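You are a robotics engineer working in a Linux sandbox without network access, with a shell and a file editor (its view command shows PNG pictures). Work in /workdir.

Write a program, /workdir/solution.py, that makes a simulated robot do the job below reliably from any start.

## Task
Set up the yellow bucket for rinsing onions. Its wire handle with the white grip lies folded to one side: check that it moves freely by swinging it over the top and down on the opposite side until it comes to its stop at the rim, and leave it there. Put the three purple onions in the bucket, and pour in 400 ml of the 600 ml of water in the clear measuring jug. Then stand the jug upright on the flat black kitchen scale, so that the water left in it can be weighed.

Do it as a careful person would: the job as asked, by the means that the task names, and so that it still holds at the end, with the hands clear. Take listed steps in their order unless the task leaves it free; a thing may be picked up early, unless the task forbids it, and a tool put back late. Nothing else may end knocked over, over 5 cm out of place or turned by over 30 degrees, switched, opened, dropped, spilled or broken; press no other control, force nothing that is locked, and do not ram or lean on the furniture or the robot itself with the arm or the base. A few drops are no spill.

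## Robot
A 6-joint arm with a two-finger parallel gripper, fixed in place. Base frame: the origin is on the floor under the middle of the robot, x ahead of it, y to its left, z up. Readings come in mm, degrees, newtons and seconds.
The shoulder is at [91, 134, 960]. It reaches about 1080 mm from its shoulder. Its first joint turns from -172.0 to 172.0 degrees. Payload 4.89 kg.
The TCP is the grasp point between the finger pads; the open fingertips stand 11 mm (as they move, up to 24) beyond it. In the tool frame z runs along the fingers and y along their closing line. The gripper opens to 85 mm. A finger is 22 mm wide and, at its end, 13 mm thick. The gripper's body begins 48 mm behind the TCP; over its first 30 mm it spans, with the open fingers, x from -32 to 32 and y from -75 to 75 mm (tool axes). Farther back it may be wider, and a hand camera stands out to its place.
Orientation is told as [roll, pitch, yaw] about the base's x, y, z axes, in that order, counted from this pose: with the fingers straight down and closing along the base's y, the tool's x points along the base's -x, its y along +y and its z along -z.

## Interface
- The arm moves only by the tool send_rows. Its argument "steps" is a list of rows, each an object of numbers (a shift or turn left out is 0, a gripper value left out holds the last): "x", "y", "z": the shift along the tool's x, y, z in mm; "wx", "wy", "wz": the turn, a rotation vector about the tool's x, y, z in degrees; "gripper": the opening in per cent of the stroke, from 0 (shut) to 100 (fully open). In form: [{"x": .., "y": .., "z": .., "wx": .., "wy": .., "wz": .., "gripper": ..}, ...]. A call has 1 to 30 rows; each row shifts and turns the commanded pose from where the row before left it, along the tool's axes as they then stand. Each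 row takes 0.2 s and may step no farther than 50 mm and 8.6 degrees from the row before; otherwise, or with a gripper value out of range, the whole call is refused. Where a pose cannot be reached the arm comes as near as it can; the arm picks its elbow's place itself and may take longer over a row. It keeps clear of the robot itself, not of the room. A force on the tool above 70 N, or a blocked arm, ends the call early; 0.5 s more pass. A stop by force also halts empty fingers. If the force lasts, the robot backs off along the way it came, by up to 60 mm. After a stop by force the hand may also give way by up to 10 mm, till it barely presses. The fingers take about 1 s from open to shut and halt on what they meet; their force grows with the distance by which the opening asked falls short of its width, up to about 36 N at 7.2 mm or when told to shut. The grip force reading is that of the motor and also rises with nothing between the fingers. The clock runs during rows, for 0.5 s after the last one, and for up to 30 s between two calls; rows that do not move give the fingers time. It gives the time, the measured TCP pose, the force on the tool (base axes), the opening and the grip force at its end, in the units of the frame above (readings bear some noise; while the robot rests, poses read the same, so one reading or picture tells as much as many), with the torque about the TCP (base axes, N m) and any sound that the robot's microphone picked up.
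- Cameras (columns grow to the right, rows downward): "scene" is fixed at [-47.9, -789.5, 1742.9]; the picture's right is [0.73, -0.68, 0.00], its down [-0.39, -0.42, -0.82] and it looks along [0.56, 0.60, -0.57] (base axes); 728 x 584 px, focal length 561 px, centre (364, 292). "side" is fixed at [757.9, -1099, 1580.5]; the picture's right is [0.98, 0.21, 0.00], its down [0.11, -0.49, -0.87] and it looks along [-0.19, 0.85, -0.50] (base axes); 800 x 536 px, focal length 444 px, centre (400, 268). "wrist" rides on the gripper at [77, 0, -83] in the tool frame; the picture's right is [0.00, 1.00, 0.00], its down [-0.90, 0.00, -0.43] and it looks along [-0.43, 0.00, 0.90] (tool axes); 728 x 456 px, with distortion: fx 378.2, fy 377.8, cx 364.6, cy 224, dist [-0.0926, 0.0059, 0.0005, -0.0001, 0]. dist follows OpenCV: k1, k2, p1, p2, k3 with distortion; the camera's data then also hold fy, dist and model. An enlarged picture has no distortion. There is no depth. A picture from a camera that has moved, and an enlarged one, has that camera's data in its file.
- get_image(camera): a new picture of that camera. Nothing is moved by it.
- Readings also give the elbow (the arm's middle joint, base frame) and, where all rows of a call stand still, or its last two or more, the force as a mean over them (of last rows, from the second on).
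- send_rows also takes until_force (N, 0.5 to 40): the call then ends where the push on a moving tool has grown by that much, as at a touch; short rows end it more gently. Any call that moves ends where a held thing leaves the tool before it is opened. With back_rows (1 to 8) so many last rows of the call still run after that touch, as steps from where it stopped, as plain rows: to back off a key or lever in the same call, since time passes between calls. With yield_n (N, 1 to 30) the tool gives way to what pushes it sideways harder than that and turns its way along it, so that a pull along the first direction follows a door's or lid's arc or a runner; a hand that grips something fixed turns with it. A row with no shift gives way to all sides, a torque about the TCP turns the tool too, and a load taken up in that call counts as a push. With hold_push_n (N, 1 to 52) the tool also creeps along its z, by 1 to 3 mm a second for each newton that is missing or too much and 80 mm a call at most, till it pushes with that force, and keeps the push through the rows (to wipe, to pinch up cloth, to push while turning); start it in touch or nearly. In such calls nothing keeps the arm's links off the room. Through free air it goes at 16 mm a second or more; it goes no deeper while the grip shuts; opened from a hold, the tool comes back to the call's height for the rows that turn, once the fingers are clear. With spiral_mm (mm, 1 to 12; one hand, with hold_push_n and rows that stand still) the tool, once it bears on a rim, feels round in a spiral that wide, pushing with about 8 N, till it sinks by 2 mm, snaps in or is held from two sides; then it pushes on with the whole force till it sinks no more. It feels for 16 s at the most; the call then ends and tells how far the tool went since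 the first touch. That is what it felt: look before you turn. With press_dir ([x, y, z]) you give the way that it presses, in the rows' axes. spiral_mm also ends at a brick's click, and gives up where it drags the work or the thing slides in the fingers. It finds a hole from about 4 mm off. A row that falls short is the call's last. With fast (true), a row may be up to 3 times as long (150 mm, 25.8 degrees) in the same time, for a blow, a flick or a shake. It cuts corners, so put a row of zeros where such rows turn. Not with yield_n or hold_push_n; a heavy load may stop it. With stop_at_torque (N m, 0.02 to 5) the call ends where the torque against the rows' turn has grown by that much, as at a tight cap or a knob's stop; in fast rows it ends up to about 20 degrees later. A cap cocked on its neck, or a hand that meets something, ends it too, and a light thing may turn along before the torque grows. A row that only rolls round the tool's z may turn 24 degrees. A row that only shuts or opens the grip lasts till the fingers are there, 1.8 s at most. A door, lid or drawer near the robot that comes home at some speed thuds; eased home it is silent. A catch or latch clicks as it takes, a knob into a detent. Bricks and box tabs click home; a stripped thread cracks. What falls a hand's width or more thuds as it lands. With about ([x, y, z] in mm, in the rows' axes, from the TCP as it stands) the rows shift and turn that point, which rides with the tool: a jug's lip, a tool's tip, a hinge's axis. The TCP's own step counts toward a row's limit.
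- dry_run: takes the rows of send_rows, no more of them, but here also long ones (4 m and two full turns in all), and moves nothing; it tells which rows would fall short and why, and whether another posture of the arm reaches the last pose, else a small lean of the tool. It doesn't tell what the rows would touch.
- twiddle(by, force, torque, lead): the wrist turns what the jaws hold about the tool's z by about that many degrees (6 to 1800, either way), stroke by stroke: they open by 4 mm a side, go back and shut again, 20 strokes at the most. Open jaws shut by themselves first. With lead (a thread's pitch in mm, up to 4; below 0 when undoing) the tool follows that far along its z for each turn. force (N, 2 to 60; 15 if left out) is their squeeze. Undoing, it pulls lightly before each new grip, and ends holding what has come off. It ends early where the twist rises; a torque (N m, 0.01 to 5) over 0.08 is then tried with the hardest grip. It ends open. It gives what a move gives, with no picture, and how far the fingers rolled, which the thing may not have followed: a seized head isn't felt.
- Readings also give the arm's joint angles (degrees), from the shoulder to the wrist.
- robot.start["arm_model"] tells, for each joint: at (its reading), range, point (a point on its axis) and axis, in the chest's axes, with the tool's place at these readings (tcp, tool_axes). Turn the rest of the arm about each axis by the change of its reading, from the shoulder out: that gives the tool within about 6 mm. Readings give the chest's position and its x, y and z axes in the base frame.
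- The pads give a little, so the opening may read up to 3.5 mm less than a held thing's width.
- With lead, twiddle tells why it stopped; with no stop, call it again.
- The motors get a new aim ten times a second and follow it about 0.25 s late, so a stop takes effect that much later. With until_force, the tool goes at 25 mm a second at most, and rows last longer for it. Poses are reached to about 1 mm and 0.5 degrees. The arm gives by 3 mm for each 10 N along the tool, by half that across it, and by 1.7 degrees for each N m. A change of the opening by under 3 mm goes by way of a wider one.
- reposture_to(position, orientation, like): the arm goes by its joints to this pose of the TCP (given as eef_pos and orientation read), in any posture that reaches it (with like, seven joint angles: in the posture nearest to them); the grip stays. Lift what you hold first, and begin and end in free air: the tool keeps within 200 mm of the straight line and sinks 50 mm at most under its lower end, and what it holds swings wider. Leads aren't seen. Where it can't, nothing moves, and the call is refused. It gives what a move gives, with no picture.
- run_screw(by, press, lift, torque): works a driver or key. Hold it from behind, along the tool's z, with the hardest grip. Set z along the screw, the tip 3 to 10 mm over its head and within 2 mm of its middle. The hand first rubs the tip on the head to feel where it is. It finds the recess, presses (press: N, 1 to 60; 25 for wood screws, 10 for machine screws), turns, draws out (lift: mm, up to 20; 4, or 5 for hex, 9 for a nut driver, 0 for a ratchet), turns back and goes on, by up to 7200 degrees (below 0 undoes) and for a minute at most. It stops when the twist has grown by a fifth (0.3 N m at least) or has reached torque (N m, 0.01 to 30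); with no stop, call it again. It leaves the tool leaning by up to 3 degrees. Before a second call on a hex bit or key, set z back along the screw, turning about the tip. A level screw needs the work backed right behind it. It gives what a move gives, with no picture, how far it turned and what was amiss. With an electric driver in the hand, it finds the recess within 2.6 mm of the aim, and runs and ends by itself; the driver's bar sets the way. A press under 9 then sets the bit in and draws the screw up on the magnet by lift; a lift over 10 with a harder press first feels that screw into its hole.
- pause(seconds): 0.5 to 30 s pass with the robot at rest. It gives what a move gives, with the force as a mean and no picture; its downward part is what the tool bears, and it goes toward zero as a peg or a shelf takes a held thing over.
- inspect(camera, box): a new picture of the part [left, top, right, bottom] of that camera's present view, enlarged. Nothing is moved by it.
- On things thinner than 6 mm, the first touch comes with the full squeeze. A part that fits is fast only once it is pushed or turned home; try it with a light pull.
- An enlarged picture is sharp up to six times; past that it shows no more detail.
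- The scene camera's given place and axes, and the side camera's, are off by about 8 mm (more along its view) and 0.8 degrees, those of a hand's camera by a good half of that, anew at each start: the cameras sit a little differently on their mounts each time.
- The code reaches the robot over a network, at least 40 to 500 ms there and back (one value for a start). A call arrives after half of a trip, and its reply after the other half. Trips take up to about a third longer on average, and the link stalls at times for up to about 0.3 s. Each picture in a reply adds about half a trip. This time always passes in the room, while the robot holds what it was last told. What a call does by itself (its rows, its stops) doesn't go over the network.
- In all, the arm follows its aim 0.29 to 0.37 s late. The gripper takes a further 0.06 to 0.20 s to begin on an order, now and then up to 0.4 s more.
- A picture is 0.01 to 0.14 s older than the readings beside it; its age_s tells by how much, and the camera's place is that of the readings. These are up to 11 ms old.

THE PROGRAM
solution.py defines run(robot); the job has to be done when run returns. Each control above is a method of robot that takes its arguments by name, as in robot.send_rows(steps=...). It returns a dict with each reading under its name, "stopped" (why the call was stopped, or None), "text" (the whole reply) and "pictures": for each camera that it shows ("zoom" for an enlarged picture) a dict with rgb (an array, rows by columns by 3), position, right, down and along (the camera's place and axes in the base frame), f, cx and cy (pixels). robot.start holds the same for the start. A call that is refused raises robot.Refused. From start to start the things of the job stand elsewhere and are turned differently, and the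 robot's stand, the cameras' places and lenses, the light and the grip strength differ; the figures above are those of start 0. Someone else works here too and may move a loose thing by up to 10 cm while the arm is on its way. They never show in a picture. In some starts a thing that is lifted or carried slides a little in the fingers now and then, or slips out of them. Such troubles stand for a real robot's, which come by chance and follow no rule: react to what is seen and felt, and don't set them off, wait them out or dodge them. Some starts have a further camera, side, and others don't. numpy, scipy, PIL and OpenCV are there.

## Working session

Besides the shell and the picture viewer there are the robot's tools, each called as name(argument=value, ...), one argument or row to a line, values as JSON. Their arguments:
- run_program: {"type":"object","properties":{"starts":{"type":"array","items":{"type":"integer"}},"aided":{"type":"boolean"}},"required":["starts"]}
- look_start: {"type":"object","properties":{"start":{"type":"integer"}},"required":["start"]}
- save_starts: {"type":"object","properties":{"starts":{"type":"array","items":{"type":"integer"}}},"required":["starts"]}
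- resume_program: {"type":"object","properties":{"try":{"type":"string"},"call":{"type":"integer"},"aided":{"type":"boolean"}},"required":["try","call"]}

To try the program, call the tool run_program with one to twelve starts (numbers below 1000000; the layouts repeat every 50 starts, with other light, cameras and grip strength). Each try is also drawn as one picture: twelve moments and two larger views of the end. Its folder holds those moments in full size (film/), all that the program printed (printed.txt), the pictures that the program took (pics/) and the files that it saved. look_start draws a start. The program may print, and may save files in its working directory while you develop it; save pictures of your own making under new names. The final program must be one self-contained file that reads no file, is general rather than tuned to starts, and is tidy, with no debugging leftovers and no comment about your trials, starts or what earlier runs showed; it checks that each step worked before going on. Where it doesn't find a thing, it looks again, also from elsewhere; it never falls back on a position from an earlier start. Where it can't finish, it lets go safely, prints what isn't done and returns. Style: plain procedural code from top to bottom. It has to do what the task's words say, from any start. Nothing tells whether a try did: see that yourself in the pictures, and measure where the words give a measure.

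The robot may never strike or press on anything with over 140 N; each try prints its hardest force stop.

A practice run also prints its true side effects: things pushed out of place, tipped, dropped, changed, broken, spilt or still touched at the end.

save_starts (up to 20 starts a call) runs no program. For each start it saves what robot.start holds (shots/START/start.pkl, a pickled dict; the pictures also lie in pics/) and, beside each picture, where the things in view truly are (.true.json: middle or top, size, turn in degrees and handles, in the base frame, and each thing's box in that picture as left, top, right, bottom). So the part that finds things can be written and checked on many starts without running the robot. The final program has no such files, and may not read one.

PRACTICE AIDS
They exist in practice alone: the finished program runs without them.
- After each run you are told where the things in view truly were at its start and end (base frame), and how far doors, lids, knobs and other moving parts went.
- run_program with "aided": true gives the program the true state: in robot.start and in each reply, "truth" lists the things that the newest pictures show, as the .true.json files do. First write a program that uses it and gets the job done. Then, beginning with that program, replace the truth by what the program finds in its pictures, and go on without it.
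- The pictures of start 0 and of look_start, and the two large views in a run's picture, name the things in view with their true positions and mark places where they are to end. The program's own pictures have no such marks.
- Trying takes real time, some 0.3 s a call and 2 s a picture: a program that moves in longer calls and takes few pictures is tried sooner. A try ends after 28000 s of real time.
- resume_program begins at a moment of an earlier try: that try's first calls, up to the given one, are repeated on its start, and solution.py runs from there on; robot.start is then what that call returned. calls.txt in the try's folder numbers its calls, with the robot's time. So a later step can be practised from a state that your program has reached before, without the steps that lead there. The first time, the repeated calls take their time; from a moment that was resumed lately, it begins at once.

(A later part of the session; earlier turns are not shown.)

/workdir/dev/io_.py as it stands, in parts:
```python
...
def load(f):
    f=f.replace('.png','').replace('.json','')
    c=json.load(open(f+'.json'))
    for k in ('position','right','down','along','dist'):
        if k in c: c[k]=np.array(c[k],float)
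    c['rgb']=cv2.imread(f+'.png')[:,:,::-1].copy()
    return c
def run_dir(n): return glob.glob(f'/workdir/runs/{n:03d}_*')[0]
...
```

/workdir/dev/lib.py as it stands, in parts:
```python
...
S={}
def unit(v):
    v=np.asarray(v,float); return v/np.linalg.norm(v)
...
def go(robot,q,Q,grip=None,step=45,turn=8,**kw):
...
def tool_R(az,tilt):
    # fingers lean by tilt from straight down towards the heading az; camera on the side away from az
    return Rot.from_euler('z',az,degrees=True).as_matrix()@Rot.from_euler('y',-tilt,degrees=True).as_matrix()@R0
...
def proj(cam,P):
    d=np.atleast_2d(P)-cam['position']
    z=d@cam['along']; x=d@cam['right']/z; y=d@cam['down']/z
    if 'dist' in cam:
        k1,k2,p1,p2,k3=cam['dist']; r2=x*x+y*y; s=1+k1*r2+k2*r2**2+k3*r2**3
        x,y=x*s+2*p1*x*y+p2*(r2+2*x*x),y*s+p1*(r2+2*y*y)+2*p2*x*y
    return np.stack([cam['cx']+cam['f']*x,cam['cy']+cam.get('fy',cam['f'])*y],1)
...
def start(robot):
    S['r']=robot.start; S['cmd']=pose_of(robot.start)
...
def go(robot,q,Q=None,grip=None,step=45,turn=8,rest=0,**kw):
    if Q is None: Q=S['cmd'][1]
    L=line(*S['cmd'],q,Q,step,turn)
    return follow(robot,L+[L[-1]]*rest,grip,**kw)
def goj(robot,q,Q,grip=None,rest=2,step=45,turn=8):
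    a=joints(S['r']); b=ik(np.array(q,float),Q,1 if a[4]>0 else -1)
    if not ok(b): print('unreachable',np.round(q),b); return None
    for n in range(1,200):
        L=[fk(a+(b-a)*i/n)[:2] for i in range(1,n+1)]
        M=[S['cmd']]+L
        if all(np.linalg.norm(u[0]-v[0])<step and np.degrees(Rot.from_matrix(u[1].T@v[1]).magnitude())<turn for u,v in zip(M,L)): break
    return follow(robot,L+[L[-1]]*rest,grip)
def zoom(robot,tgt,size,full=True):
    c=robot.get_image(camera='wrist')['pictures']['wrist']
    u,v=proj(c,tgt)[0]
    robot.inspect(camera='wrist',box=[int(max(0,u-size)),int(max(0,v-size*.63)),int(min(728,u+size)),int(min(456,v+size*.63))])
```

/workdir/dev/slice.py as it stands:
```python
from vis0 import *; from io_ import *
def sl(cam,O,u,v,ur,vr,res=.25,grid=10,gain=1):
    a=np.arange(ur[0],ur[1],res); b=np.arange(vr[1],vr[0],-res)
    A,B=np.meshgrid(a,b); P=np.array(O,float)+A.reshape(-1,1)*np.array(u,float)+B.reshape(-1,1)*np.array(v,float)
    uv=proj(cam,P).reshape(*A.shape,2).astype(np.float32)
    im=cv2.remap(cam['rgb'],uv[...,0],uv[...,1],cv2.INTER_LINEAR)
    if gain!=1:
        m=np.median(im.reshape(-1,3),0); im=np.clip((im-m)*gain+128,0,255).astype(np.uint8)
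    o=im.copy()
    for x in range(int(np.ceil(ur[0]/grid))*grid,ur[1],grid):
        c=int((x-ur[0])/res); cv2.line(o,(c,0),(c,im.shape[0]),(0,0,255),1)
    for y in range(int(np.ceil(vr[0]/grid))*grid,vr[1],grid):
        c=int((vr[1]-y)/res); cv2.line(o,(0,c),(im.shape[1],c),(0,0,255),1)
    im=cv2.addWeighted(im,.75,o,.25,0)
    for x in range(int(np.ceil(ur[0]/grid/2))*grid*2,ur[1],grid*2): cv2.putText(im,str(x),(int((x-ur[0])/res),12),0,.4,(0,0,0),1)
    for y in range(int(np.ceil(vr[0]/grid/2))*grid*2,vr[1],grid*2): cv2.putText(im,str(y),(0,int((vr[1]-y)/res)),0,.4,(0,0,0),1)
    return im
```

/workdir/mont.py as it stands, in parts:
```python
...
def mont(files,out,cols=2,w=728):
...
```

run_program(
  starts=[7,4],
  aided=true,
)

```text
start 7: the program ran to its end; ended at 66 s after 25 calls; force stops 0; side effects: none; picture: runs/007_start7/film.png
truly, at the start (base frame, mm): bucket handle middle [680.0, 37.0, 1138.0], turned to -93.0 degrees (shut 93.0, open -93.0); red onion middle [568.0, -21.0, 932.0], turned -1.0 degrees; bucket middle [680.0, 170.0, 1032.0], turned -180.0 degrees; red onion middle [712.0, -23.0, 931.0], turned 126.0 degrees; red onion middle [850.0, -150.0, 926.0], turned -76.0 degrees; measuring jug middle [624.0, -269.0, 972.0], turned 87.0 degrees; kitchen scale pan top [662.0, -550.0, 918.0], turned -90.0 degrees
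truly, at the end (base frame, mm): bucket handle middle [680.0, 37.0, 1138.0], turned to -93.0 degrees (shut 93.0, open -93.0); red onion middle [568.0, -21.0, 932.0], turned -1.0 degrees; bucket middle [680.0, 170.0, 1032.0], turned -180.0 degrees; red onion middle [712.0, -23.0, 931.0], turned 126.0 degrees; red onion middle [850.0, -150.0, 926.0], turned -76.0 degrees; measuring jug middle [623.0, -270.0, 972.0], turned 86.0 degrees; kitchen scale pan top [662.0, -550.0, 918.0], turned -90.0 degrees; scrubbing brush middle [874.0, -17.0, 942.0], turned -90.0 degrees; left packing bench drawer middle [692.0, -21.0, 778.0], slid to 0.0 (shut 0.0, open 415.0); pen middle [954.0, -290.0, 905.0], turned -78.0 degrees; kitchen scale middle [644.0, -550.0, 909.0], turned -90.0 degrees; marker pen middle [874.0, -450.0, 909.0], turned -82.0 degrees; spray bottle trigger middle [1054.0, -133.0, 1125.0], turned to -0.0 degrees (shut 0.0, open 20.0); spray bottle middle [1054.0, -170.0, 1035.0], turned -90.0 degrees
truly, parts that move: bucket handle turns from 93 (shut) to -93 (open) degrees: -93 at the start, -93 to -93 on the way, -93 at the end; left packing bench drawer slides from 0 (shut) to 415 (open) mm: 0 at the start, 0 to 0 on the way, 0 at the end; spray bottle trigger turns from 0 (shut) to 20 (open) degrees: -0 at the start, -0 to -0 on the way, -0 at the end; kitchen scale tare button slides from 0 (shut) to 2 (open) mm: -0 at the start, -0 to -0 on the way, -0 at the end
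.1  61.9] F [0.5, 1.0, -0.3] [0.0, 0.01, -0.02] 51.3 3.6 
go [ 629. -189.  998.] err [0.5 0.4 0.5] 0.1 [-31.2  15.6  93.6 109.2  90.1  61.9] F [-0.4, -0.1, 0.1] [0.01, 0.02, 0.0] 51.3 6.1 
    [0.01, -0.01, 0.1] [-0.05, -0.02, 0.03] (51.3, 0.0) [{'centre': [624.0, -269.0, 972.0], 'yaw': 87.0, 'tilt': 0, 'foot_top_z': [900.0, 1045.0], 'handles': [[629.0, -189.0, 980.0]]}]
go [ 629. -189.  998.] err [0.4 0.5 0.5] 0.17 [-31.2  15.6  93.7 109.4  90.1  61.9] F [-0.2, -0.7, 0.0] [0.21, -0.05, -0.01] 22.0 11.8 
    [-0.48, 0.74, 0.1] [0.0, -0.13, -0.05] (22.0, 25.2) [{'centre': [624.0, -269.0, 972.0], 'yaw': 86.0, 'tilt': 0, 'foot_top_z': [900.0, 1045.0], 'handles': [[629.0, -189.0, 980.0]]}]
go [ 629. -189. 1028.] err [-0.4  0.3  0.7] 0.28 [-31.2  14.4  90.4 104.6  90.1  62. ] F [0.1, 0.7, -7.3] [0.71, -0.08, -0.02] 22.0 17.7 
    [-0.11, 0.03, -7.61] [0.7, -0.07, 0.03] (22.0, 24.6) [{'centre': [623.0, -269.0, 1002.0], 'yaw': 86.0, 'tilt': 0, 'foot_top_z': [929.0, 1076.0], 'handles': [[629.0, -189.0, 1010.0]]}]
go [ 629. -189. 1080.] err [0.3 0.9 1.1] 0.37 [-31.2  13.1  84.2  97.1  90.   62. ] F [0.2, 0.4, -7.3] [0.68, -0.01, 0.03] 22.0 24.2 
    [0.04, -0.02, -7.55] [0.74, -0.02, 0.02] (22.0, 24.9) [{'centre': [624.0, -269.0, 1055.0], 'yaw': 86.0, 'tilt': 1, 'foot_top_z': [981.0, 1128.0], 'handles': [[629.0, -188.0, 1063.0]]}]
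    [0.07, 0.07, -7.36] [0.7, -0.06, 0.0] (22.0, 24.5) [{'centre': [624.0, -269.0, 1055.0], 'yaw': 86.0, 'tilt': 1, 'foot_top_z': [981.0, 1128.0], 'handles': [[629.0, -188.0, 1063.0]]}]
go [ 629. -189.  998.] err [0.1 0.5 0.5] 0.36 [-31.1  15.5  93.7 109.4  90.3  62.1] F [-0.1, -1.0, -4.8] [0.41, -0.11, -0.01] 22.0 49.6 
    [0.36, -0.75, -5.39] [0.45, -0.15, 0.01] (22.0, 24.8) [{'centre': [623.0, -270.0, 973.0], 'yaw': 86.0, 'tilt': 0, 'foot_top_z': [900.0, 1045.0], 'handles': [[629.0, -189.0, 980.0]]}]
go [ 629. -189.  998.] err [ 0.   0.2 -0.1] 0.3 [-31.3  15.7  93.5 108.9  90.   61.9] F [-0.6, 0.5, 0.0] [-0.02, -0.01, -0.04] 51.2 55.1 
    [-0.04, 0.07, 0.04] [-0.01, 0.0, -0.03] (51.2, 0.1) [{'centre': [623.0, -270.0, 972.0], 'yaw': 86.0, 'tilt': 0, 'foot_top_z': [900.0, 1045.0], 'handles': [[629.0, -189.0, 980.0]]}]
go [ 629. -189. 1130.] err [ 0.2  0.  -0.2] 0.3 [-31.3  12.7  77.6  90.1  90.   61.9] F [-0.5, -0.8, 0.1] [0.02, 0.03, -0.01] 51.2 61.6 
    [0.03, -0.09, 0.01] [-0.01, 0.02, -0.02] (51.2, 0.1) [{'centre': [623.0, -270.0, 972.0], 'yaw': 86.0, 'tilt': 0, 'foot_top_z': [900.0, 1045.0], 'handles': [[629.0, -189.0, 980.0]]}]

start 4: the program ran to its end; ended at 63 s after 25 calls; force stops 0; side effects: none; picture: runs/007_start4/film.png
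truly, at the start (base frame, mm): bucket handle middle [658.0, 209.0, 1138.0], turned to -93.0 degrees (shut 93.0, open -93.0); red onion middle [555.0, -203.0, 932.0], turned 0.0 degrees; bucket middle [529.0, 240.0, 1032.0], turned -104.0 degrees; red onion middle [450.0, -180.0, 931.0], turned 77.0 degrees; red onion middle [799.0, -155.0, 926.0], turned 100.0 degrees; measuring jug middle [550.0, -340.0, 972.0], turned -177.0 degrees; kitchen scale pan top [562.0, -550.0, 918.0], turned -90.0 degrees
truly, at the end (base frame, mm): bucket handle middle [658.0, 209.0, 1138.0], turned to -93.0 degrees (shut 93.0, open -93.0); red onion middle [555.0, -203.0, 932.0], turned 0.0 degrees; bucket middle [529.0, 240.0, 1032.0], turned -104.0 degrees; red onion middle [450.0, -180.0, 931.0], turned 77.0 degrees; red onion middle [799.0, -155.0, 926.0], turned 100.0 degrees; measuring jug middle [550.0, -341.0, 972.0], turned -176.0 degrees; kitchen scale pan top [562.0, -550.0, 918.0], turned -90.0 degrees; kitchen scale middle [544.0, -550.0, 909.0], turned -90.0 degrees; kitchen scale tare button middle [458.0, -605.0, 919.0], slid to -0.0 (shut 0.0, open 2.0); marker pen middle [774.0, -450.0, 909.0], turned -82.0 degrees; small sizing ring middle [605.0, -709.0, 936.0], turned 0.0 degrees; large sizing ring middle [760.0, -614.0, 949.0], turned 0.0 degrees; pen middle [854.0, -290.0, 905.0], turned -78.0 degrees
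truly, parts that move: bucket handle turns from 93 (shut) to -93 (open) degrees: -93 at the start, -93 to -93 on the way, -93 at the end; kitchen scale tare button slides from 0 (shut) to 2 (open) mm: -0 at the start, -0 to -0 on the way, -0 at the end; left packing bench drawer slides from 0 (shut) to 415 (open) mm: 0 at the start, 0 to 0 on the way, 0 at the end; right packing bench drawer slides from 0 (shut) to 415 (open) mm: 0 at the start, 0 to 0 on the way, 0 at the end
[0.02, -0.01, -0.02] 51.3 3.6 
go [ 470. -345.  998.] err [ 0.   0.1 -0.1] 0.2 [-54.5   7.1 104.2 111.4  90.1 -57.5] F [0.6, 0.0, -0.2] [-0.05, 0.01, 0.02] 51.3 6.0 
    [0.1, -0.02, -0.04] [0.01, -0.05, -0.05] (51.3, 0.1) [{'centre': [550.0, -340.0, 972.0], 'yaw': -177.0, 'tilt': 0, 'foot_top_z': [900.0, 1045.0], 'handles': [[470.0, -345.0, 980.0]]}]
go [ 470. -345.  998.] err [0.1 0.2 0. ] 0.1 [-54.6   7.1 104.1 111.3  90.  -57.5] F [-0.3, 2.1, 0.6] [-0.1, 0.1, 0.11] 22.3 11.5 
    [-0.26, -0.14, 0.37] [0.07, -0.17, -0.06] (22.3, 42.7) [{'centre': [550.0, -340.0, 973.0], 'yaw': -177.0, 'tilt': 0, 'foot_top_z': [900.0, 1045.0], 'handles': [[470.0, -345.0, 980.0]]}]
go [ 470. -345. 1028.] err [ 0.  -0.7 -0.5] 0.17 [-54.5   5.9 100.9 106.8  90.2 -57.7] F [-0.6, -0.4, -7.9] [-0.06, 0.65, -0.01] 22.3 17.0 
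    [0.04, -0.11, -7.46] [-0.07, 0.7, -0.04] (22.3, 42.7) [{'centre': [550.0, -340.0, 1002.0], 'yaw': -176.0, 'tilt': 0, 'foot_top_z': [929.0, 1074.0], 'handles': [[470.0, -345.0, 1009.0]]}]
go [ 470. -345. 1080.] err [-0.1 -0.1 -0.5] 0.14 [-54.5   4.2  94.9  99.3  90.1 -57.7] F [0.2, 0.8, -7.6] [-0.05, 0.75, -0.01] 22.3 22.9 
    [0.04, -0.01, -7.44] [-0.06, 0.7, 0.03] (22.3, 43.1) [{'centre': [551.0, -340.0, 1054.0], 'yaw': -176.0, 'tilt': 0, 'foot_top_z': [981.0, 1127.0], 'handles': [[470.0, -345.0, 1061.0]]}]
    [-0.01, 0.01, -7.48] [-0.03, 0.66, 0.01] (22.3, 42.5) [{'centre': [551.0, -340.0, 1054.0], 'yaw': -176.0, 'tilt': 0, 'foot_top_z': [981.0, 1127.0], 'handles': [[470.0, -345.0, 1061.0]]}]
go [ 470. -345.  998.] err [-0.3 -0.5 -0.1] 0.24 [-54.7   7.1 104.2 111.5  89.9 -57.8] F [0.2, -0.2, -5.1] [-0.02, 0.58, 0.01] 22.3 47.5 
    [-0.13, -0.48, -5.1] [-0.04, 0.56, -0.04] (22.3, 42.7) [{'centre': [550.0, -341.0, 973.0], 'yaw': -176.0, 'tilt': 0, 'foot_top_z': [900.0, 1045.0], 'handles': [[470.0, -346.0, 980.0]]}]
go [ 470. -345.  998.] err [-0.1 -0.6 -0.5] 0.24 [-54.7   7.2 104.2 111.6  89.9 -57.8] F [-0.1, 0.4, 0.4] [0.04, -0.02, -0.04] 51.8 52.6 
    [0.1, 0.01, 0.09] [-0.03, 0.02, -0.01] (51.8, 0.0) [{'centre': [550.0, -341.0, 972.0], 'yaw': -176.0, 'tilt': 0, 'foot_top_z': [900.0, 1045.0], 'handles': [[470.0, -346.0, 980.0]]}]
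go [ 470. -345. 1130.] err [ 0.   0.1 -0.7] 0.24 [-54.6   3.5  88.5  92.2  89.9 -57.7] F [0.1, 0.2, 0.0] [0.01, 0.04, -0.01] 51.8 58.8 
    [-0.02, 0.05, -0.04] [0.0, -0.02, 0.03] (51.8, 0.0) [{'centre': [550.0, -341.0, 972.0], 'yaw': -176.0, 'tilt': 0, 'foot_top_z': [900.0, 1045.0], 'handles': [[470.0, -346.0, 980.0]]}]
```

```bash
cd /workdir; cat dev/lib.py > solution.py; cat >> solution.py <<'E'
def run(robot):
    start(robot)
    c=robot.start['pictures']['side']
    P=np.array([600,-350,1200.])
    d=P-c['position']; a=np.degrees(np.arctan2(d[1],d[0]))
    for az in (a-90,a-180):
        goj(robot,P,tool_R(az,0))
        u,v=proj(c,P+[0,0,60])[0]
        robot.inspect(camera='side',box=[int(u-90),int(max(0,v-90)),int(u+90),int(v+70)])
        print(S['r']['eef_pos'],S['r']['orientation'],az)
    u,v=proj(c,P+[0,0,240])[0]
    robot.inspect(camera='side',box=[int(u-170),int(max(0,v-100)),int(u+90),int(max(0,v-100)+200)])
E
```

```text
(no output)
```

run_program(
  starts=[0],
)

```text
start 0: the program ran to its end; ended at 10 s after 5 calls; force stops 0; side effects: none; picture: runs/008_start0/film.png
truly, at the start (base frame, mm): bucket handle middle [752.0, 172.0, 1138.0], turned to -93.0 degrees (shut 93.0, open -93.0); red onion middle [769.0, -133.0, 932.0], turned -38.0 degrees; bucket middle [619.0, 173.0, 1032.0], turned -90.0 degrees; red onion middle [775.0, -32.0, 931.0], turned 8.0 degrees; red onion middle [851.0, -309.0, 926.0], turned 114.0 degrees; measuring jug middle [583.0, -273.0, 972.0], turned 48.0 degrees; kitchen scale pan top [662.0, -600.0, 918.0], turned -90.0 degrees
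truly, at the end (base frame, mm): bucket handle middle [752.0, 172.0, 1138.0], turned to -93.0 degrees (shut 93.0, open -93.0); red onion middle [769.0, -133.0, 932.0], turned -38.0 degrees; bucket middle [619.0, 173.0, 1032.0], turned -90.0 degrees; red onion middle [775.0, -32.0, 931.0], turned 8.0 degrees; red onion middle [851.0, -309.0, 926.0], turned 114.0 degrees; measuring jug middle [583.0, -273.0, 972.0], turned 48.0 degrees; kitchen scale pan top [662.0, -600.0, 918.0], turned -90.0 degrees; kitchen scale middle [644.0, -600.0, 909.0], turned -90.0 degrees; kitchen scale tare button middle [558.0, -655.0, 919.0], slid to -0.0 (shut 0.0, open 2.0); marker pen middle [874.0, -500.0, 909.0], turned -82.0 degrees
truly, parts that move: bucket handle turns from 93 (shut) to -93 (open) degrees: -93 at the start, -93 to -93 on the way, -93 at the end; kitchen scale tare button slides from 0 (shut) to 2 (open) mm: -0 at the start, -0 to -0 on the way, -0 at the end
go [ 600. -350. 1200.] err [ 0.6  0.1 -0.7] 0.23 [-45.   20.3  57.5  77.6  89.9 -56.7] F [-0.2, 0.7, 0.3] [0.01, 0.01, 0.0] 84.8 4.1 
[600.6, -349.9, 1199.3] [0.2, 0.0, 11.8] 11.904463665160833
go [ 600. -350. 1200.] err [ 0.3 -0.5  0. ] 0.22 [-45.   20.1  57.7  77.9  89.9  32.9] F [-0.6, -0.2, 0.5] [0.04, 0.01, 0.01] 84.8 8.8 
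[600.3, -350.5, 1200.0] [0.1, 0.0, -77.9] -78.09553633483917
```

```bash
cd /workdir/dev; python3 - <<'E'
from slice import *
import sys; sys.path.append('..'); from mont import mont
fs=sorted(glob.glob(run_dir(8)+'/pics/*zoom.png'))
a=np.radians(11.9); u=np.array([-np.sin(a),np.cos(a),0]); d=np.array([-np.cos(a),-np.sin(a),0])
c=[load(f) for f in fs]
print(c[0]['position'])
v=np.array([600,-350,0.])-c[0]['position']*[1,1,0]; v=unit(v); r=np.array([v[1],-v[0],0])
ims=[sl(c[0],[600,-350,1200],r,[0,0,1],(-130,130),(-30,230),.5,gain=2),sl(c[1],[600,-350,1200],r,[0,0,1],(-130,130),(-30,230),.5,gain=2),c[2]['rgb']]
mont([i[:,:,::-1] for i in ims],'../m.png',3,520)
E
```

```text
[  757.9 -1099.   1580.5]
```

View /workdir/m.png

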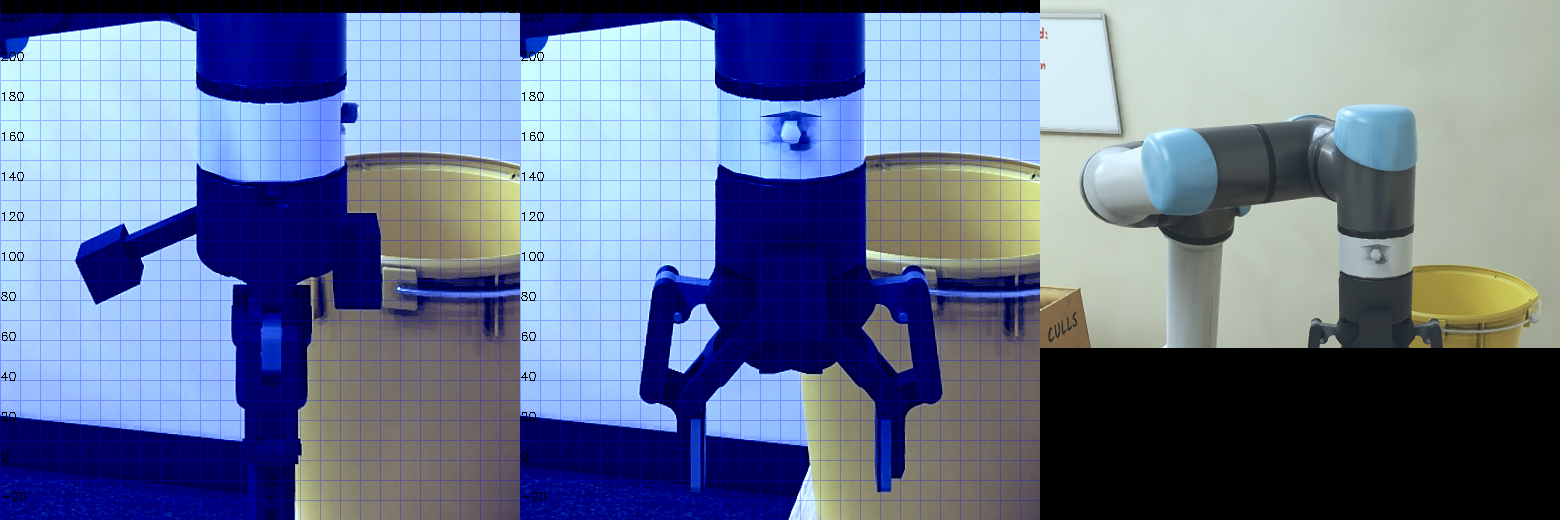

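```bash
mkdir -p /workdir/src; cd /workdir/src; cat > 10_head.py <<'E'
"""Set up the bucket for rinsing onions: swing its handle over, put the onions in,
pour 400 ml from the jug and stand the jug on the scale.

Lengths are in mm, angles in degrees, forces in newtons, places in the base frame.
A pose is (position, axes), with the tool's x, y and z as the columns of axes.
All that is known about the robot and the bench is kept in one dict, s.
"""
import itertools

import cv2
import numpy as np
from scipy.optimize import least_squares
from scipy.spatial import cKDTree
from scipy.spatial.transform import Rotation

UP = np.array([0.0, 0.0, 1.0])

# The arm and its hand.
BASE = np.array([60.0, 0.0, 960.0])
UPPER_ARM, FOREARM, WRIST_SIDE, WRIST_LINK, HAND = 425.0, 392.0, 134.0, 100.0, 242.1
JOINT_RANGE = np.array([[-165, 165], [-90, 107], [12, 158], [-60, 267], [15, 165], [-171, 171]])
FINGERS_DOWN = np.diag([-1.0, 1.0, -1.0])
OPEN = 85.0
CAMERA_PLACE = np.array([77.0, 0.0, -83.0])

# The bucket, measured from the middle of its foot.
BUCKET_HEIGHT, BUCKET_FOOT, BUCKET_RIM = 265.0, 100.0, 138.0
HINGE_HEIGHT, HANDLE_RADIUS, HANDLE_STOP = 245.0, 146.0, 93.0
GRIP_RADIUS, GRIP_LENGTH = 9.0, 90.0

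# The jug, measured from the middle of its foot.
JUG_HEIGHT, JUG_FOOT, JUG_RIM, JUG_LIP = 145.0, 52.0, 60.0, 71.0
JUG_BAR, JUG_BAR_WIDTH, JUG_HOLD_HEIGHT = 95.0, 22.0, 98.0

ONIONS, ONION_RADIUS = 3, 30.0
SCALE_HEIGHT = 18.0
POUR_ML = 400.0
ML_PER_NEWTON = 1000.0 / 9.81


class Unfinished(Exception):
    """The job cannot be carried on; the message says why."""
E
cat > 20_arm.py <<'E'


# ---------------------------------------------------------------- geometry of the arm

def unit(v):
    return np.asarray(v, float) / np.linalg.norm(v)


def heading(angle):
    return np.array([np.cos(np.radians(angle)), np.sin(np.radians(angle)), 0.0])


def bearing(v):
    return float(np.degrees(np.arctan2(v[1], v[0])))


def wrapped(angle):
    return (angle + 180.0) % 360.0 - 180.0


def flat_distance(a, b):
    return float(np.hypot(a[0] - b[0], a[1] - b[1]))


def about_x(angle):
    c, n = np.cos(np.radians(angle)), np.sin(np.radians(angle))
    return np.array([[1, 0, 0], [0, c, -n], [0, n, c]])


def about_y(angle):
    c, n = np.cos(np.radians(angle)), np.sin(np.radians(angle))
    return np.array([[c, 0, n], [0, 1, 0], [-n, 0, c]])


def about_z(angle):
    c, n = np.cos(np.radians(angle)), np.sin(np.radians(angle))
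    return np.array([[c, -n, 0], [n, c, 0], [0, 0, 1]])


def turn_between(axes, other):
    """The rotation vector, in degrees and in the first axes, that leads to the other."""
    return np.degrees(Rotation.from_matrix(axes.T @ other).as_rotvec())


def hand_axes(facing, lean=0.0):
    """Fingers down, leaning towards the bearing `facing`, the way that the camera looks."""
    return about_z(facing) @ about_y(-lean) @ FINGERS_DOWN


def forward(q):
    """The tool's pose and the corners of the arm at the joint angles q."""
    turn = about_z(q[0])
    side = turn[:, 1]
    shoulder = BASE + 138.0 * side
    elbow = shoulder + UPPER_ARM * (turn @ about_y(q[1]))[:, 2]
    inner_elbow = elbow - 131.0 * side
    wrist = inner_elbow + FOREARM * (turn @ about_y(q[1] + q[2]))[:, 2]
    outer_wrist = wrist + 127.0 * side
    link = turn @ about_y(q[1] + q[2] - q[3])
    root = outer_wrist + WRIST_LINK * link[:, 0]
    axes = link @ about_x(90.0 - q[4]) @ about_z(-q[5]) @ FINGERS_DOWN
    corners = np.array([shoulder, elbow, inner_elbow, wrist, outer_wrist, root])
    return root + HAND * axes[:, 2], axes, corners


def inverse(position, axes):
    """The joint angles for a pose, elbow up, or None where it is not well within reach."""
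    root = position - HAND * axes[:, 2] - BASE
    away = np.hypot(root[0], root[1])
    if away < 2 * WRIST_SIDE:
        return None
    first = bearing(root) - np.degrees(np.arcsin(WRIST_SIDE / away))
    hand = about_z(-first) @ axes @ FINGERS_DOWN
    pitch = np.degrees(np.arctan2(hand[0, 2], hand[2, 2]))
    sway = -np.degrees(np.arcsin(np.clip(hand[1, 2], -1, 1)))
    roll = -bearing((about_y(pitch) @ about_x(sway)).T @ hand[:, 0])
    x, _, z = about_z(-first) @ root - WRIST_LINK * about_y(pitch)[:, 0]
    cosine = (x * x + z * z - UPPER_ARM ** 2 - FOREARM ** 2) / (2 * UPPER_ARM * FOREARM)
    if abs(cosine) > 1:
        return None
    bend = np.arccos(cosine)
    lift = np.arctan2(x, z) - np.arctan2(FOREARM * np.sin(bend), UPPER_ARM + FOREARM * cosine)
    lift, bend = np.degrees([lift, bend])
    q = np.array([first, lift, bend, lift + bend - pitch, 90.0 - sway, roll])
    return q if np.all((q > JOINT_RANGE[:, 0]) & (q < JOINT_RANGE[:, 1])) else None


def joint_path(poses):
    """The joint angles along poses, or None if the arm cannot run through them in one go."""
    path = []
    for pose in poses:
        q = inverse(pose[0], pose[1])
        if q is None or (path and abs(q[5] - path[-1][5]) > 120):
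            return None
        path.append(q)
    return np.array(path)


# ---------------------------------------------------------------- room around the arm

def hand_balls(opening):
    """Balls (x, y, z, radius) in the tool frame that stand for the hand and its camera."""
    balls = [(0, 0, z, 40) for z in (-200, -160, -125, -88)]
    balls += [(82, 0, -96, 23), (55, 0, -114, 12), (-43, 0, -86, 17), (-43, 0, -110, 17)]
    for side in (-1, 1):
        pad = opening / 2 + 7
        balls += [(x, side * pad, z, 8) for x in (-5, 5) for z in (8, -4, -16)]
        balls += [(0, side * (pad + 8), -40, 20), (0, side * (pad / 2 + 32), -62, 20),
                  (0, side * 56, -85, 20)]
    return np.array(balls, float)


def body_balls(q, opening):
    """Middles and radii of the balls that stand for the whole arm at the joint angles q."""
    position, axes, corners = forward(q)
    links = ((0, 1, 7, 62), (1, 2, 3, 64), (2, 3, 8, 50), (3, 4, 4, 48), (4, 5, 4, 48))
    middles = [np.linspace(corners[a], corners[b], count) for a, b, count, _ in links]
    radii = [np.full(count, radius) for _, _, count, radius in links]
    hand = hand_balls(opening)
    return np.vstack(middles + [position + hand[:, :3] @ axes.T]), np.concatenate(radii + [hand[:, 3]])


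def gap_to_bucket(points, bucket):
    """How far points are from the bucket's wall, its rim and the folded handle."""
    local = points - bucket['foot']
    section = np.stack([np.hypot(local[:, 0], local[:, 1]), local[:, 2]], 1)
    foot, top = np.array([BUCKET_FOOT - 3, 0]), np.array([BUCKET_RIM - 8, BUCKET_HEIGHT - 3])
    along = np.clip((section - foot) @ (top - foot) / np.sum((top - foot) ** 2), 0, 1)
    wall = np.linalg.norm(section - foot - along[:, None] * (top - foot), axis=1) - 3
    rim = np.linalg.norm(section - [BUCKET_RIM, BUCKET_HEIGHT - 16], axis=1) - 16
    return np.minimum(wall, rim)


def gap_to_post(points, foot, radius, height):
    """How far points are from an upright cylinder."""
    local = points - foot
    out, above = np.hypot(local[:, 0], local[:, 1]) - radius, local[:, 2] - height
    return np.hypot(np.maximum(out, 0), np.maximum(above, 0)) + np.minimum(np.maximum(out, above), 0)


def clearance(s, q, opening=OPEN, ignore=None):
    """The least gap between the arm, with what it holds, and the things on the bench."""
    middles, radii = body_balls(q, opening)
    if s['held'] is not None:
        position, axes, _ = forward(q)
        middles = np.vstack([middles, position + s['held'][:, :3] @ axes.T])
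        radii = np.concatenate([radii, s['held'][:, 3]])
    gaps = [np.full(len(radii), 200.0)]
    if s['bucket']:
        gaps.append(gap_to_bucket(middles, s['bucket']))
    if s['jug'] and s['jug'] is not ignore:
        foot, facing = s['jug']['foot'], s['jug']['facing']
        if facing is None:
            gaps.append(gap_to_post(middles, foot, JUG_BAR + 8, JUG_HEIGHT))
        else:
            for out, radius in ((0, JUG_RIM), (JUG_BAR - 14, 24), (20 - JUG_LIP, 20)):
                gaps.append(gap_to_post(middles, foot + out * heading(facing), radius, JUG_HEIGHT))
    for onion in s['onions']:
        if onion is not ignore:
            gaps.append(np.linalg.norm(middles - onion, axis=1) - ONION_RADIUS - 4)
    if s['clutter'] is not None:
        gaps.append(s['clutter'].query(middles, distance_upper_bound=200)[0])
    return float(np.min(np.array(gaps) - radii))


# ---------------------------------------------------------------- moving

def measured_pose(s):
    reading = s['reading']
    turn = Rotation.from_euler('xyz', reading['orientation'], degrees=True).as_matrix()
    return np.array(reading['eef_pos'], float), turn @ FINGERS_DOWN


def measured_joints(s):
    return np.delete(np.array(s['reading']['joint angles'], float), 2)


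def finger_gap(s):
    return s['reading']['gripper_width']


def follow(s, poses, **options):
    """Run through poses, one row each; a third entry is the opening. False if cut short."""
    for first in range(0, len(poses), 30):
        position, axes = s['pose']
        rows = []
        for pose in poses[first:first + 30]:
            step = np.concatenate([axes.T @ (pose[0] - position), turn_between(axes, pose[1])])
            rows.append(dict(zip(('x', 'y', 'z', 'wx', 'wy', 'wz'), step.tolist())))
            if len(pose) > 2:
                rows[-1]['gripper'] = float(np.clip(100.0 * pose[2] / OPEN, 0, 100))
            position, axes = pose[:2]
        s['reading'] = s['robot'].send_rows(steps=rows, **options)
        if s['reading']['stopped'] or np.linalg.norm(measured_pose(s)[0] - position) > 12:
            s['pose'] = measured_pose(s)
            return False
        s['pose'] = (position, axes)
    return True


def paced(pose_at, step, turn):
    """Rows along pose_at(0..1) that set off and end softly, each within step and turn."""
    shares = np.linspace(0, 1, 41)
    poses = [pose_at(share) for share in shares]
    lengths = [max(np.linalg.norm(b[0] - a[0]) / step, np.linalg.norm(turn_between(a[1], b[1])) / turn, 1e-6)
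               for a, b in zip(poses, poses[1:])]
    done = np.concatenate([[0], np.cumsum(lengths)])
    for count in itertools.count(1):
        speeds = np.minimum(1, np.minimum(np.arange(1, count + 1), np.arange(count, 0, -1)) / 3)
        if speeds.sum() >= done[-1]:
            marks = np.cumsum(speeds) / speeds.sum() * done[-1]
            return [pose_at(share) for share in np.interp(marks, done, shares)]


def straight(start, end):
    """The straight way between two poses, as a function of the share that is covered."""
    turn = np.radians(turn_between(start[1], end[1]))
    return lambda share: (start[0] + share * (end[0] - start[0]),
                          start[1] @ Rotation.from_rotvec(share * turn).as_matrix())


def move(s, position, axes=None, step=30.0, turn=6.0, **options):
    """Go straight to a pose. False if cut short."""
    end = (position, s['pose'][1] if axes is None else axes)
    return follow(s, paced(straight(s['pose'], end), step, turn), **options)


def set_fingers(s, opening):
    follow(s, [(*s['pose'], opening)])


def rest(s, seconds):
    """Stand still and give the mean force on the tool."""
    s['reading'] = s['robot'].pause(seconds=seconds)
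    return np.array(s['reading']['mean force'])


def raised(s, q, height):
    """Joint angles with the fingers down at a height over the bench, above q or nearer in."""
    position = forward(q)[0]
    out = heading(bearing(position - BASE))
    for pull in range(0, 400, 20):
        place = np.array([position[0], position[1], s['bench'] + height]) - pull * out
        above = inverse(place, hand_axes(q[0]))
        if above is not None:
            return np.append(above[:5], q[5])
    return q


def travel(s, position, axes, step=44.0, turn=7.5):
    """Go to a pose by the joints, over the top of what is in the way. False if cut short."""
    start, end = measured_joints(s), inverse(position, axes)
    if end is None:
        raise Unfinished('a place that the hand has to go to is out of reach')
    routes = [[start, end]]
    for height in (250, 340, 420):
        first, last = raised(s, start, height), raised(s, end, height)
        routes += [[start, last, end], [start, first, end], [start, first, last, end]]
    wanted = min(30.0, clearance(s, start) - 2, clearance(s, end) - 2)
    lowest = min(s['pose'][0][2], position[2]) - 10
    best, best_gap = None, -np.inf
    for route in routes:
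        samples = np.vstack([np.linspace(a, b, 16) for a, b in zip(route, route[1:])])
        if min(forward(q)[0][2] for q in samples) < lowest:
            continue
        gap = min(clearance(s, q) for q in samples)
        if gap > best_gap:
            best, best_gap = route, gap
        if gap >= wanted:
            break
    if best_gap < min(0.0, wanted):
        raise Unfinished('there is no free way for the arm')
    poses = []
    for a, b in zip(best, best[1:]):
        poses += paced(lambda share: forward(a + share * (b - a))[:2], step, turn)
    return follow(s, poses[:-1] + [(position, axes)])
E
cat > 50_steps.py <<'E'


# ---------------------------------------------------------------- the bucket's handle

def handle_pose(bucket, style, angle, lean, opening, back=0.0, out=0.0):
    """The pose that has the grip on the finger below it, with the handle `angle` from upright.

    The fingers straddle the handle. They lean in its plane by `lean`, and along its hinge as the
    style says. The hand stands `back` along the fingers and `out` from the bucket.
    """
    side = heading(bucket['facing'])
    a, b = np.radians([angle, lean])
    grip = bucket['foot'] + HINGE_HEIGHT * UP + HANDLE_RADIUS * (np.sin(a) * side + np.cos(a) * UP)
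    along = -np.sin(b) * side - np.cos(b) * UP
    across = np.cos(b) * side - np.sin(b) * UP
    closing = style['roll'] * across
    axes = np.stack([np.cross(closing, along), closing, along], 1) @ about_y(style['sway'])
    slack = (opening / 2 - GRIP_RADIUS) * np.clip(angle / 10.0, -1, 1)
    depth = 5.0 - 11.0 * (1 - (opening / OPEN) ** 2)
    return grip - slack * across + (depth - back) * axes[:, 2] + out * np.sign(angle) * side, axes


def cage_opening(angle):
    """Wide near the rim, which passes between the fingers, and close round the grip on top."""
    return float(np.interp(abs(angle), (16, 64), (27, OPEN)))


def plan_swing(s):
    """The leans of the hand along the swing: best is tipped in under the grip at both ends."""
    angles = np.linspace(HANDLE_STOP, -HANDLE_STOP, 13)
    best = None
    for roll, sway in itertools.product((1, -1), (0, 10, -10, 20, -20, 30, -30)):
        style = {'roll': roll, 'sway': sway, 'angles': angles, 'leans': []}
        ideal = 24.0 * np.clip(angles / 70.0, -1, 1)
        for angle, wish in zip(angles, ideal):
            for change in sorted(range(-40, 41, 4), key=abs):
                poses = [handle_pose(s['bucket'], style, angle, wish + change, cage_opening(angle), back)
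                         for back in ((0, 50) if abs(angle) > 90 else (0, 8))]
                if abs(angle - wish - change) < HANDLE_STOP + 1 and joint_path(poses) is not None:
                    style['leans'].append(wish + change)
                    break
        if len(style['leans']) < len(angles):
            continue
        path = joint_path(swing_poses(s['bucket'], style, np.linspace(HANDLE_STOP, -HANDLE_STOP, 49)))
        if path is None:
            continue
        gap = min(clearance(s, q) for q in path[[0, 2, -3, -1]])
        miss = np.abs(np.array(style['leans']) - ideal)
        cost = miss[0] + miss[-1] + miss.mean() + 0.5 * abs(sway) + np.abs(path[:, 5]).max() / 40
        cost += 3 * max(0.0, -4 - gap)
        if best is None or cost < best[0]:
            best = (cost, style)
    if best is None:
        raise Unfinished("the bucket's handle is out of reach")
    return best[1]


def swing_poses(bucket, style, angles, back=0.0, out=0.0):
    poses = []
    for angle in angles:
        lean = np.interp(-angle, -style['angles'], style['leans'])
        opening = cage_opening(angle)
        poses.append((*handle_pose(bucket, style, angle, lean, opening, back, out), opening))
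    return poses
E
cat > /workdir/dev/truthdata.py <<'E'
import json,numpy as np
def things(s):
    t=json.load(open(f'/workdir/shots/{s%50}/pics/000_scene.true.json'))['things']
    g=lambda n:[o for o in t if o['name']==n]
    b=g('bucket')[0]; j=g('measuring jug')[0]; a=np.radians(j['yaw'])
    return dict(bucket={'foot':np.array(b['centre'][:2]+[900.]),'facing':(b['yaw']+90+180)%360-180},
      jug={'foot':np.array(j['centre'][:2]+[900.])-15*np.array([np.cos(a),np.sin(a),0]),'facing':j['yaw']},
      onions=[np.array(o['centre']) for o in g('red onion')],scale=np.array(g('kitchen scale pan')[0]['top']),bench=900.,clutter=None,held=None)
E
cd /workdir; cat src/*.py > dev/sol.py; cd dev; python3 - <<'E'
from sol import *; from truthdata import things
import time
for k in range(50):
    s=things(k); t=time.time()
    try:
        st=plan_swing(s); path=joint_path(swing_poses(s['bucket'],st,np.linspace(93,-93,49)))
        print(k,s['bucket']['facing'],st['roll'],st['sway'],np.round(st['leans']).astype(int).tolist(),round(min(clearance(s,q) for q in path[[0,2,-3,-1]]),1),round(time.time()-t,1))
    except Unfinished as e: print(k,e)
E
```

```text
0 0.0 -1 0 [12, 16, 9, 8, 7, 5, 0, -5, -11, -16, -21, -24, -24] -4.2 0.6
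1 -77.0 -1 0 [24, 24, 21, 16, 11, 5, 0, -5, -11, -16, -21, -24, -24] -4.2 1.0
2 -25.0 -1 -10 [20, 24, 17, 16, 11, 5, 0, -5, -11, -16, -21, -24, -24] -4.2 0.8
3 -99.0 -1 0 [24, 24, 21, 16, 11, 5, 0, -5, -11, -16, -21, -24, -24] -4.2 0.5
4 -14.0 -1 0 [24, 24, 21, 16, 11, 5, 0, -5, -11, -16, -21, -24, -24] -4.2 0.6
5 -1.0 -1 0 [24, 24, 21, 16, 11, 5, 0, -5, -11, -16, -21, -24, -24] -4.2 0.6
6 -80.0 -1 0 [24, 24, 21, 16, 11, 5, 0, -5, -11, -16, -21, -24, -24] -4.2 0.8
7 -90.0 -1 0 [24, 24, 21, 16, 11, 5, 0, -5, -11, -16, -21, -24, -24] -4.2 1.1
8 1.0 1 0 [16, 20, 17, 12, 11, 5, 0, -5, -11, -16, -21, -24, -24] -4.2 0.6
9 63.0 1 0 [24, 24, 21, 16, 11, 5, 0, -5, -11, -16, -21, -24, -24] -4.2 0.6
10 -9.0 -1 0 [20, 24, 17, 16, 11, 5, 0, -5, -11, -16, -21, -24, -24] -4.2 0.7
11 102.0 1 0 [24, 24, 21, 16, 11, 5, 0, -5, -11, -16, -21, -24, -24] -4.2 1.0
12 27.0 1 0 [12, 12, 9, 8, 7, 5, 0, -5, -11, -16, -21, -24, -24] -4.2 0.9
13 104.0 1 0 [24, 24, 21, 16, 11, 5, 0, -5, -11, -16, -21, -24, -24] -4.2 0.7
14 0.0 1 30 [20, 24, 21, 16, 11, 5, 0, -5, -11, -16, -21, -24, -24] -4.1 0.4
15 -2.0 -1 -20 [24, 24, 21, 16, 11, 5, 0, -5, -11, -16, -21, -24, -24] -4.2 0.4
16 -9.0 -1 -10 [20, 24, 21, 16, 11, 5, 0, -5, -11, -16, -21, -24, -24] -4.2 0.7
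17 -87.0 -1 -10 [24, 24, 21, 16, 11, 5, 0, -5, -11, -16, -21, -24, -24] -4.2 1.6
18 103.0 1 0 [24, 24, 21, 16, 11, 5, 0, -5, -11, -16, -21, -24, -24] -4.2 1.2
19 -80.0 -1 0 [24, 24, 21, 16, 11, 5, 0, -5, -11, -16, -21, -24, -24] -4.2 0.7
20 78.0 1 0 [24, 24, 21, 16, 11, 5, 0, -5, -11, -16, -21, -24, -24] -4.2 0.8
21 -149.0 -1 0 [24, 24, 21, 16, 11, 5, 0, -5, -11, -16, -17, -20, -16] -4.2 0.7
22 -69.0 -1 0 [24, 24, 21, 16, 11, 5, 0, -5, -11, -16, -21, -24, -24] -4.2 0.6
23 66.0 1 -20 [24, 24, 21, 16, 11, 5, 0, -5, -11, -16, -21, -24, -24] -4.2 0.8
24 103.0 1 0 [24, 24, 21, 16, 11, 5, 0, -5, -11, -16, -21, -24, -24] -4.2 1.1
25 -85.0 -1 0 [24, 24, 21, 16, 11, 5, 0, -5, -11, -16, -21, -24, -24] -4.2 0.7
26 -82.0 -1 0 [24, 24, 21, 16, 11, 5, 0, -5, -11, -16, -21, -24, -24] -4.2 0.8
27 -4.0 -1 0 [20, 24, 21, 16, 11, 5, 0, -5, -11, -16, -21, -24, -24] -4.2 0.6
28 81.0 1 0 [24, 24, 21, 16, 11, 5, 0, -5, -11, -16, -21, -24, -24] -4.2 0.5
29 -104.0 -1 0 [24, 24, 21, 16, 11, 5, 0, -5, -11, -16, -21, -24, -24] -4.2 0.6
30 -174.0 -1 30 [24, 24, 21, 16, 11, 5, 0, -5, -11, -16, -17, -24, -20] -4.1 0.9
31 4.0 1 10 [8, 8, 5, 4, 3, 5, 0, -5, -11, -16, -21, -24, -24] -4.2 0.8
32 -23.0 -1 0 [24, 24, 21, 16, 11, 5, 0, -5, -11, -16, -21, -24, -24] -4.2 0.5
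33 69.0 1 0 [24, 24, 21, 16, 11, 5, 0, -5, -11, -16, -21, -24, -24] -4.2 0.6
34 85.0 1 0 [24, 24, 21, 16, 11, 5, 0, -5, -11, -16, -21, -24, -24] -4.2 0.7
35 -13.0 -1 -20 [20, 24, 21, 16, 11, 5, 0, -5, -11, -16, -21, -24, -24] -4.2 0.4
36 22.0 1 0 [8, 12, 9, 8, 7, 5, 0, -5, -11, -16, -21, -24, -24] -4.2 0.5
37 25.0 1 0 [16, 20, 17, 12, 11, 5, 0, -5, -11, -16, -21, -24, -24] -4.2 0.3
38 -175.0 -1 0 [24, 24, 21, 16, 11, 5, 0, -5, -3, -4, -5, -12, -8] -4.2 0.5
39 -111.0 -1 -20 [24, 24, 21, 16, 11, 5, 0, -5, -11, -16, -21, -24, -24] -4.2 0.8
40 92.0 1 0 [24, 24, 21, 16, 11, 5, 0, -5, -11, -16, -21, -24, -24] -4.2 0.7
41 -175.0 -1 0 [24, 24, 21, 16, 11, 5, 0, -5, -7, -8, -9, -12, -8] -4.2 0.8
42 -14.0 -1 0 [20, 24, 17, 16, 11, 5, 0, -5, -11, -16, -21, -24, -24] -4.2 0.8
43 15.0 -1 0 [16, 20, 17, 12, 11, 5, 0, -5, -11, -16, -21, -24, -24] -4.2 0.7
44 19.0 1 0 [0, 4, 1, -4, -1, -3, 0, -5, -11, -16, -21, -24, -24] -4.2 1.0
45 -92.0 -1 -10 [24, 24, 21, 16, 11, 5, 0, -5, -11, -16, -21, -24, -24] -4.2 1.0
46 0.0 -1 -30 [12, 12, 9, 8, 7, 5, 0, -5, -11, -16, -21, -24, -24] -4.1 1.0
47 -173.0 -1 30 [24, 24, 21, 16, 11, 5, 0, -5, -11, -12, -13, -16, -16] -4.1 1.1
48 -179.0 -1 0 [24, 24, 21, 16, 11, 5, 0, -5, -11, -12, -17, -20, -16] -4.2 0.7
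49 0.0 -1 0 [16, 16, 13, 12, 11, 5, 0, -5, -11, -16, -21, -24, -24] -4.2 0.7
```

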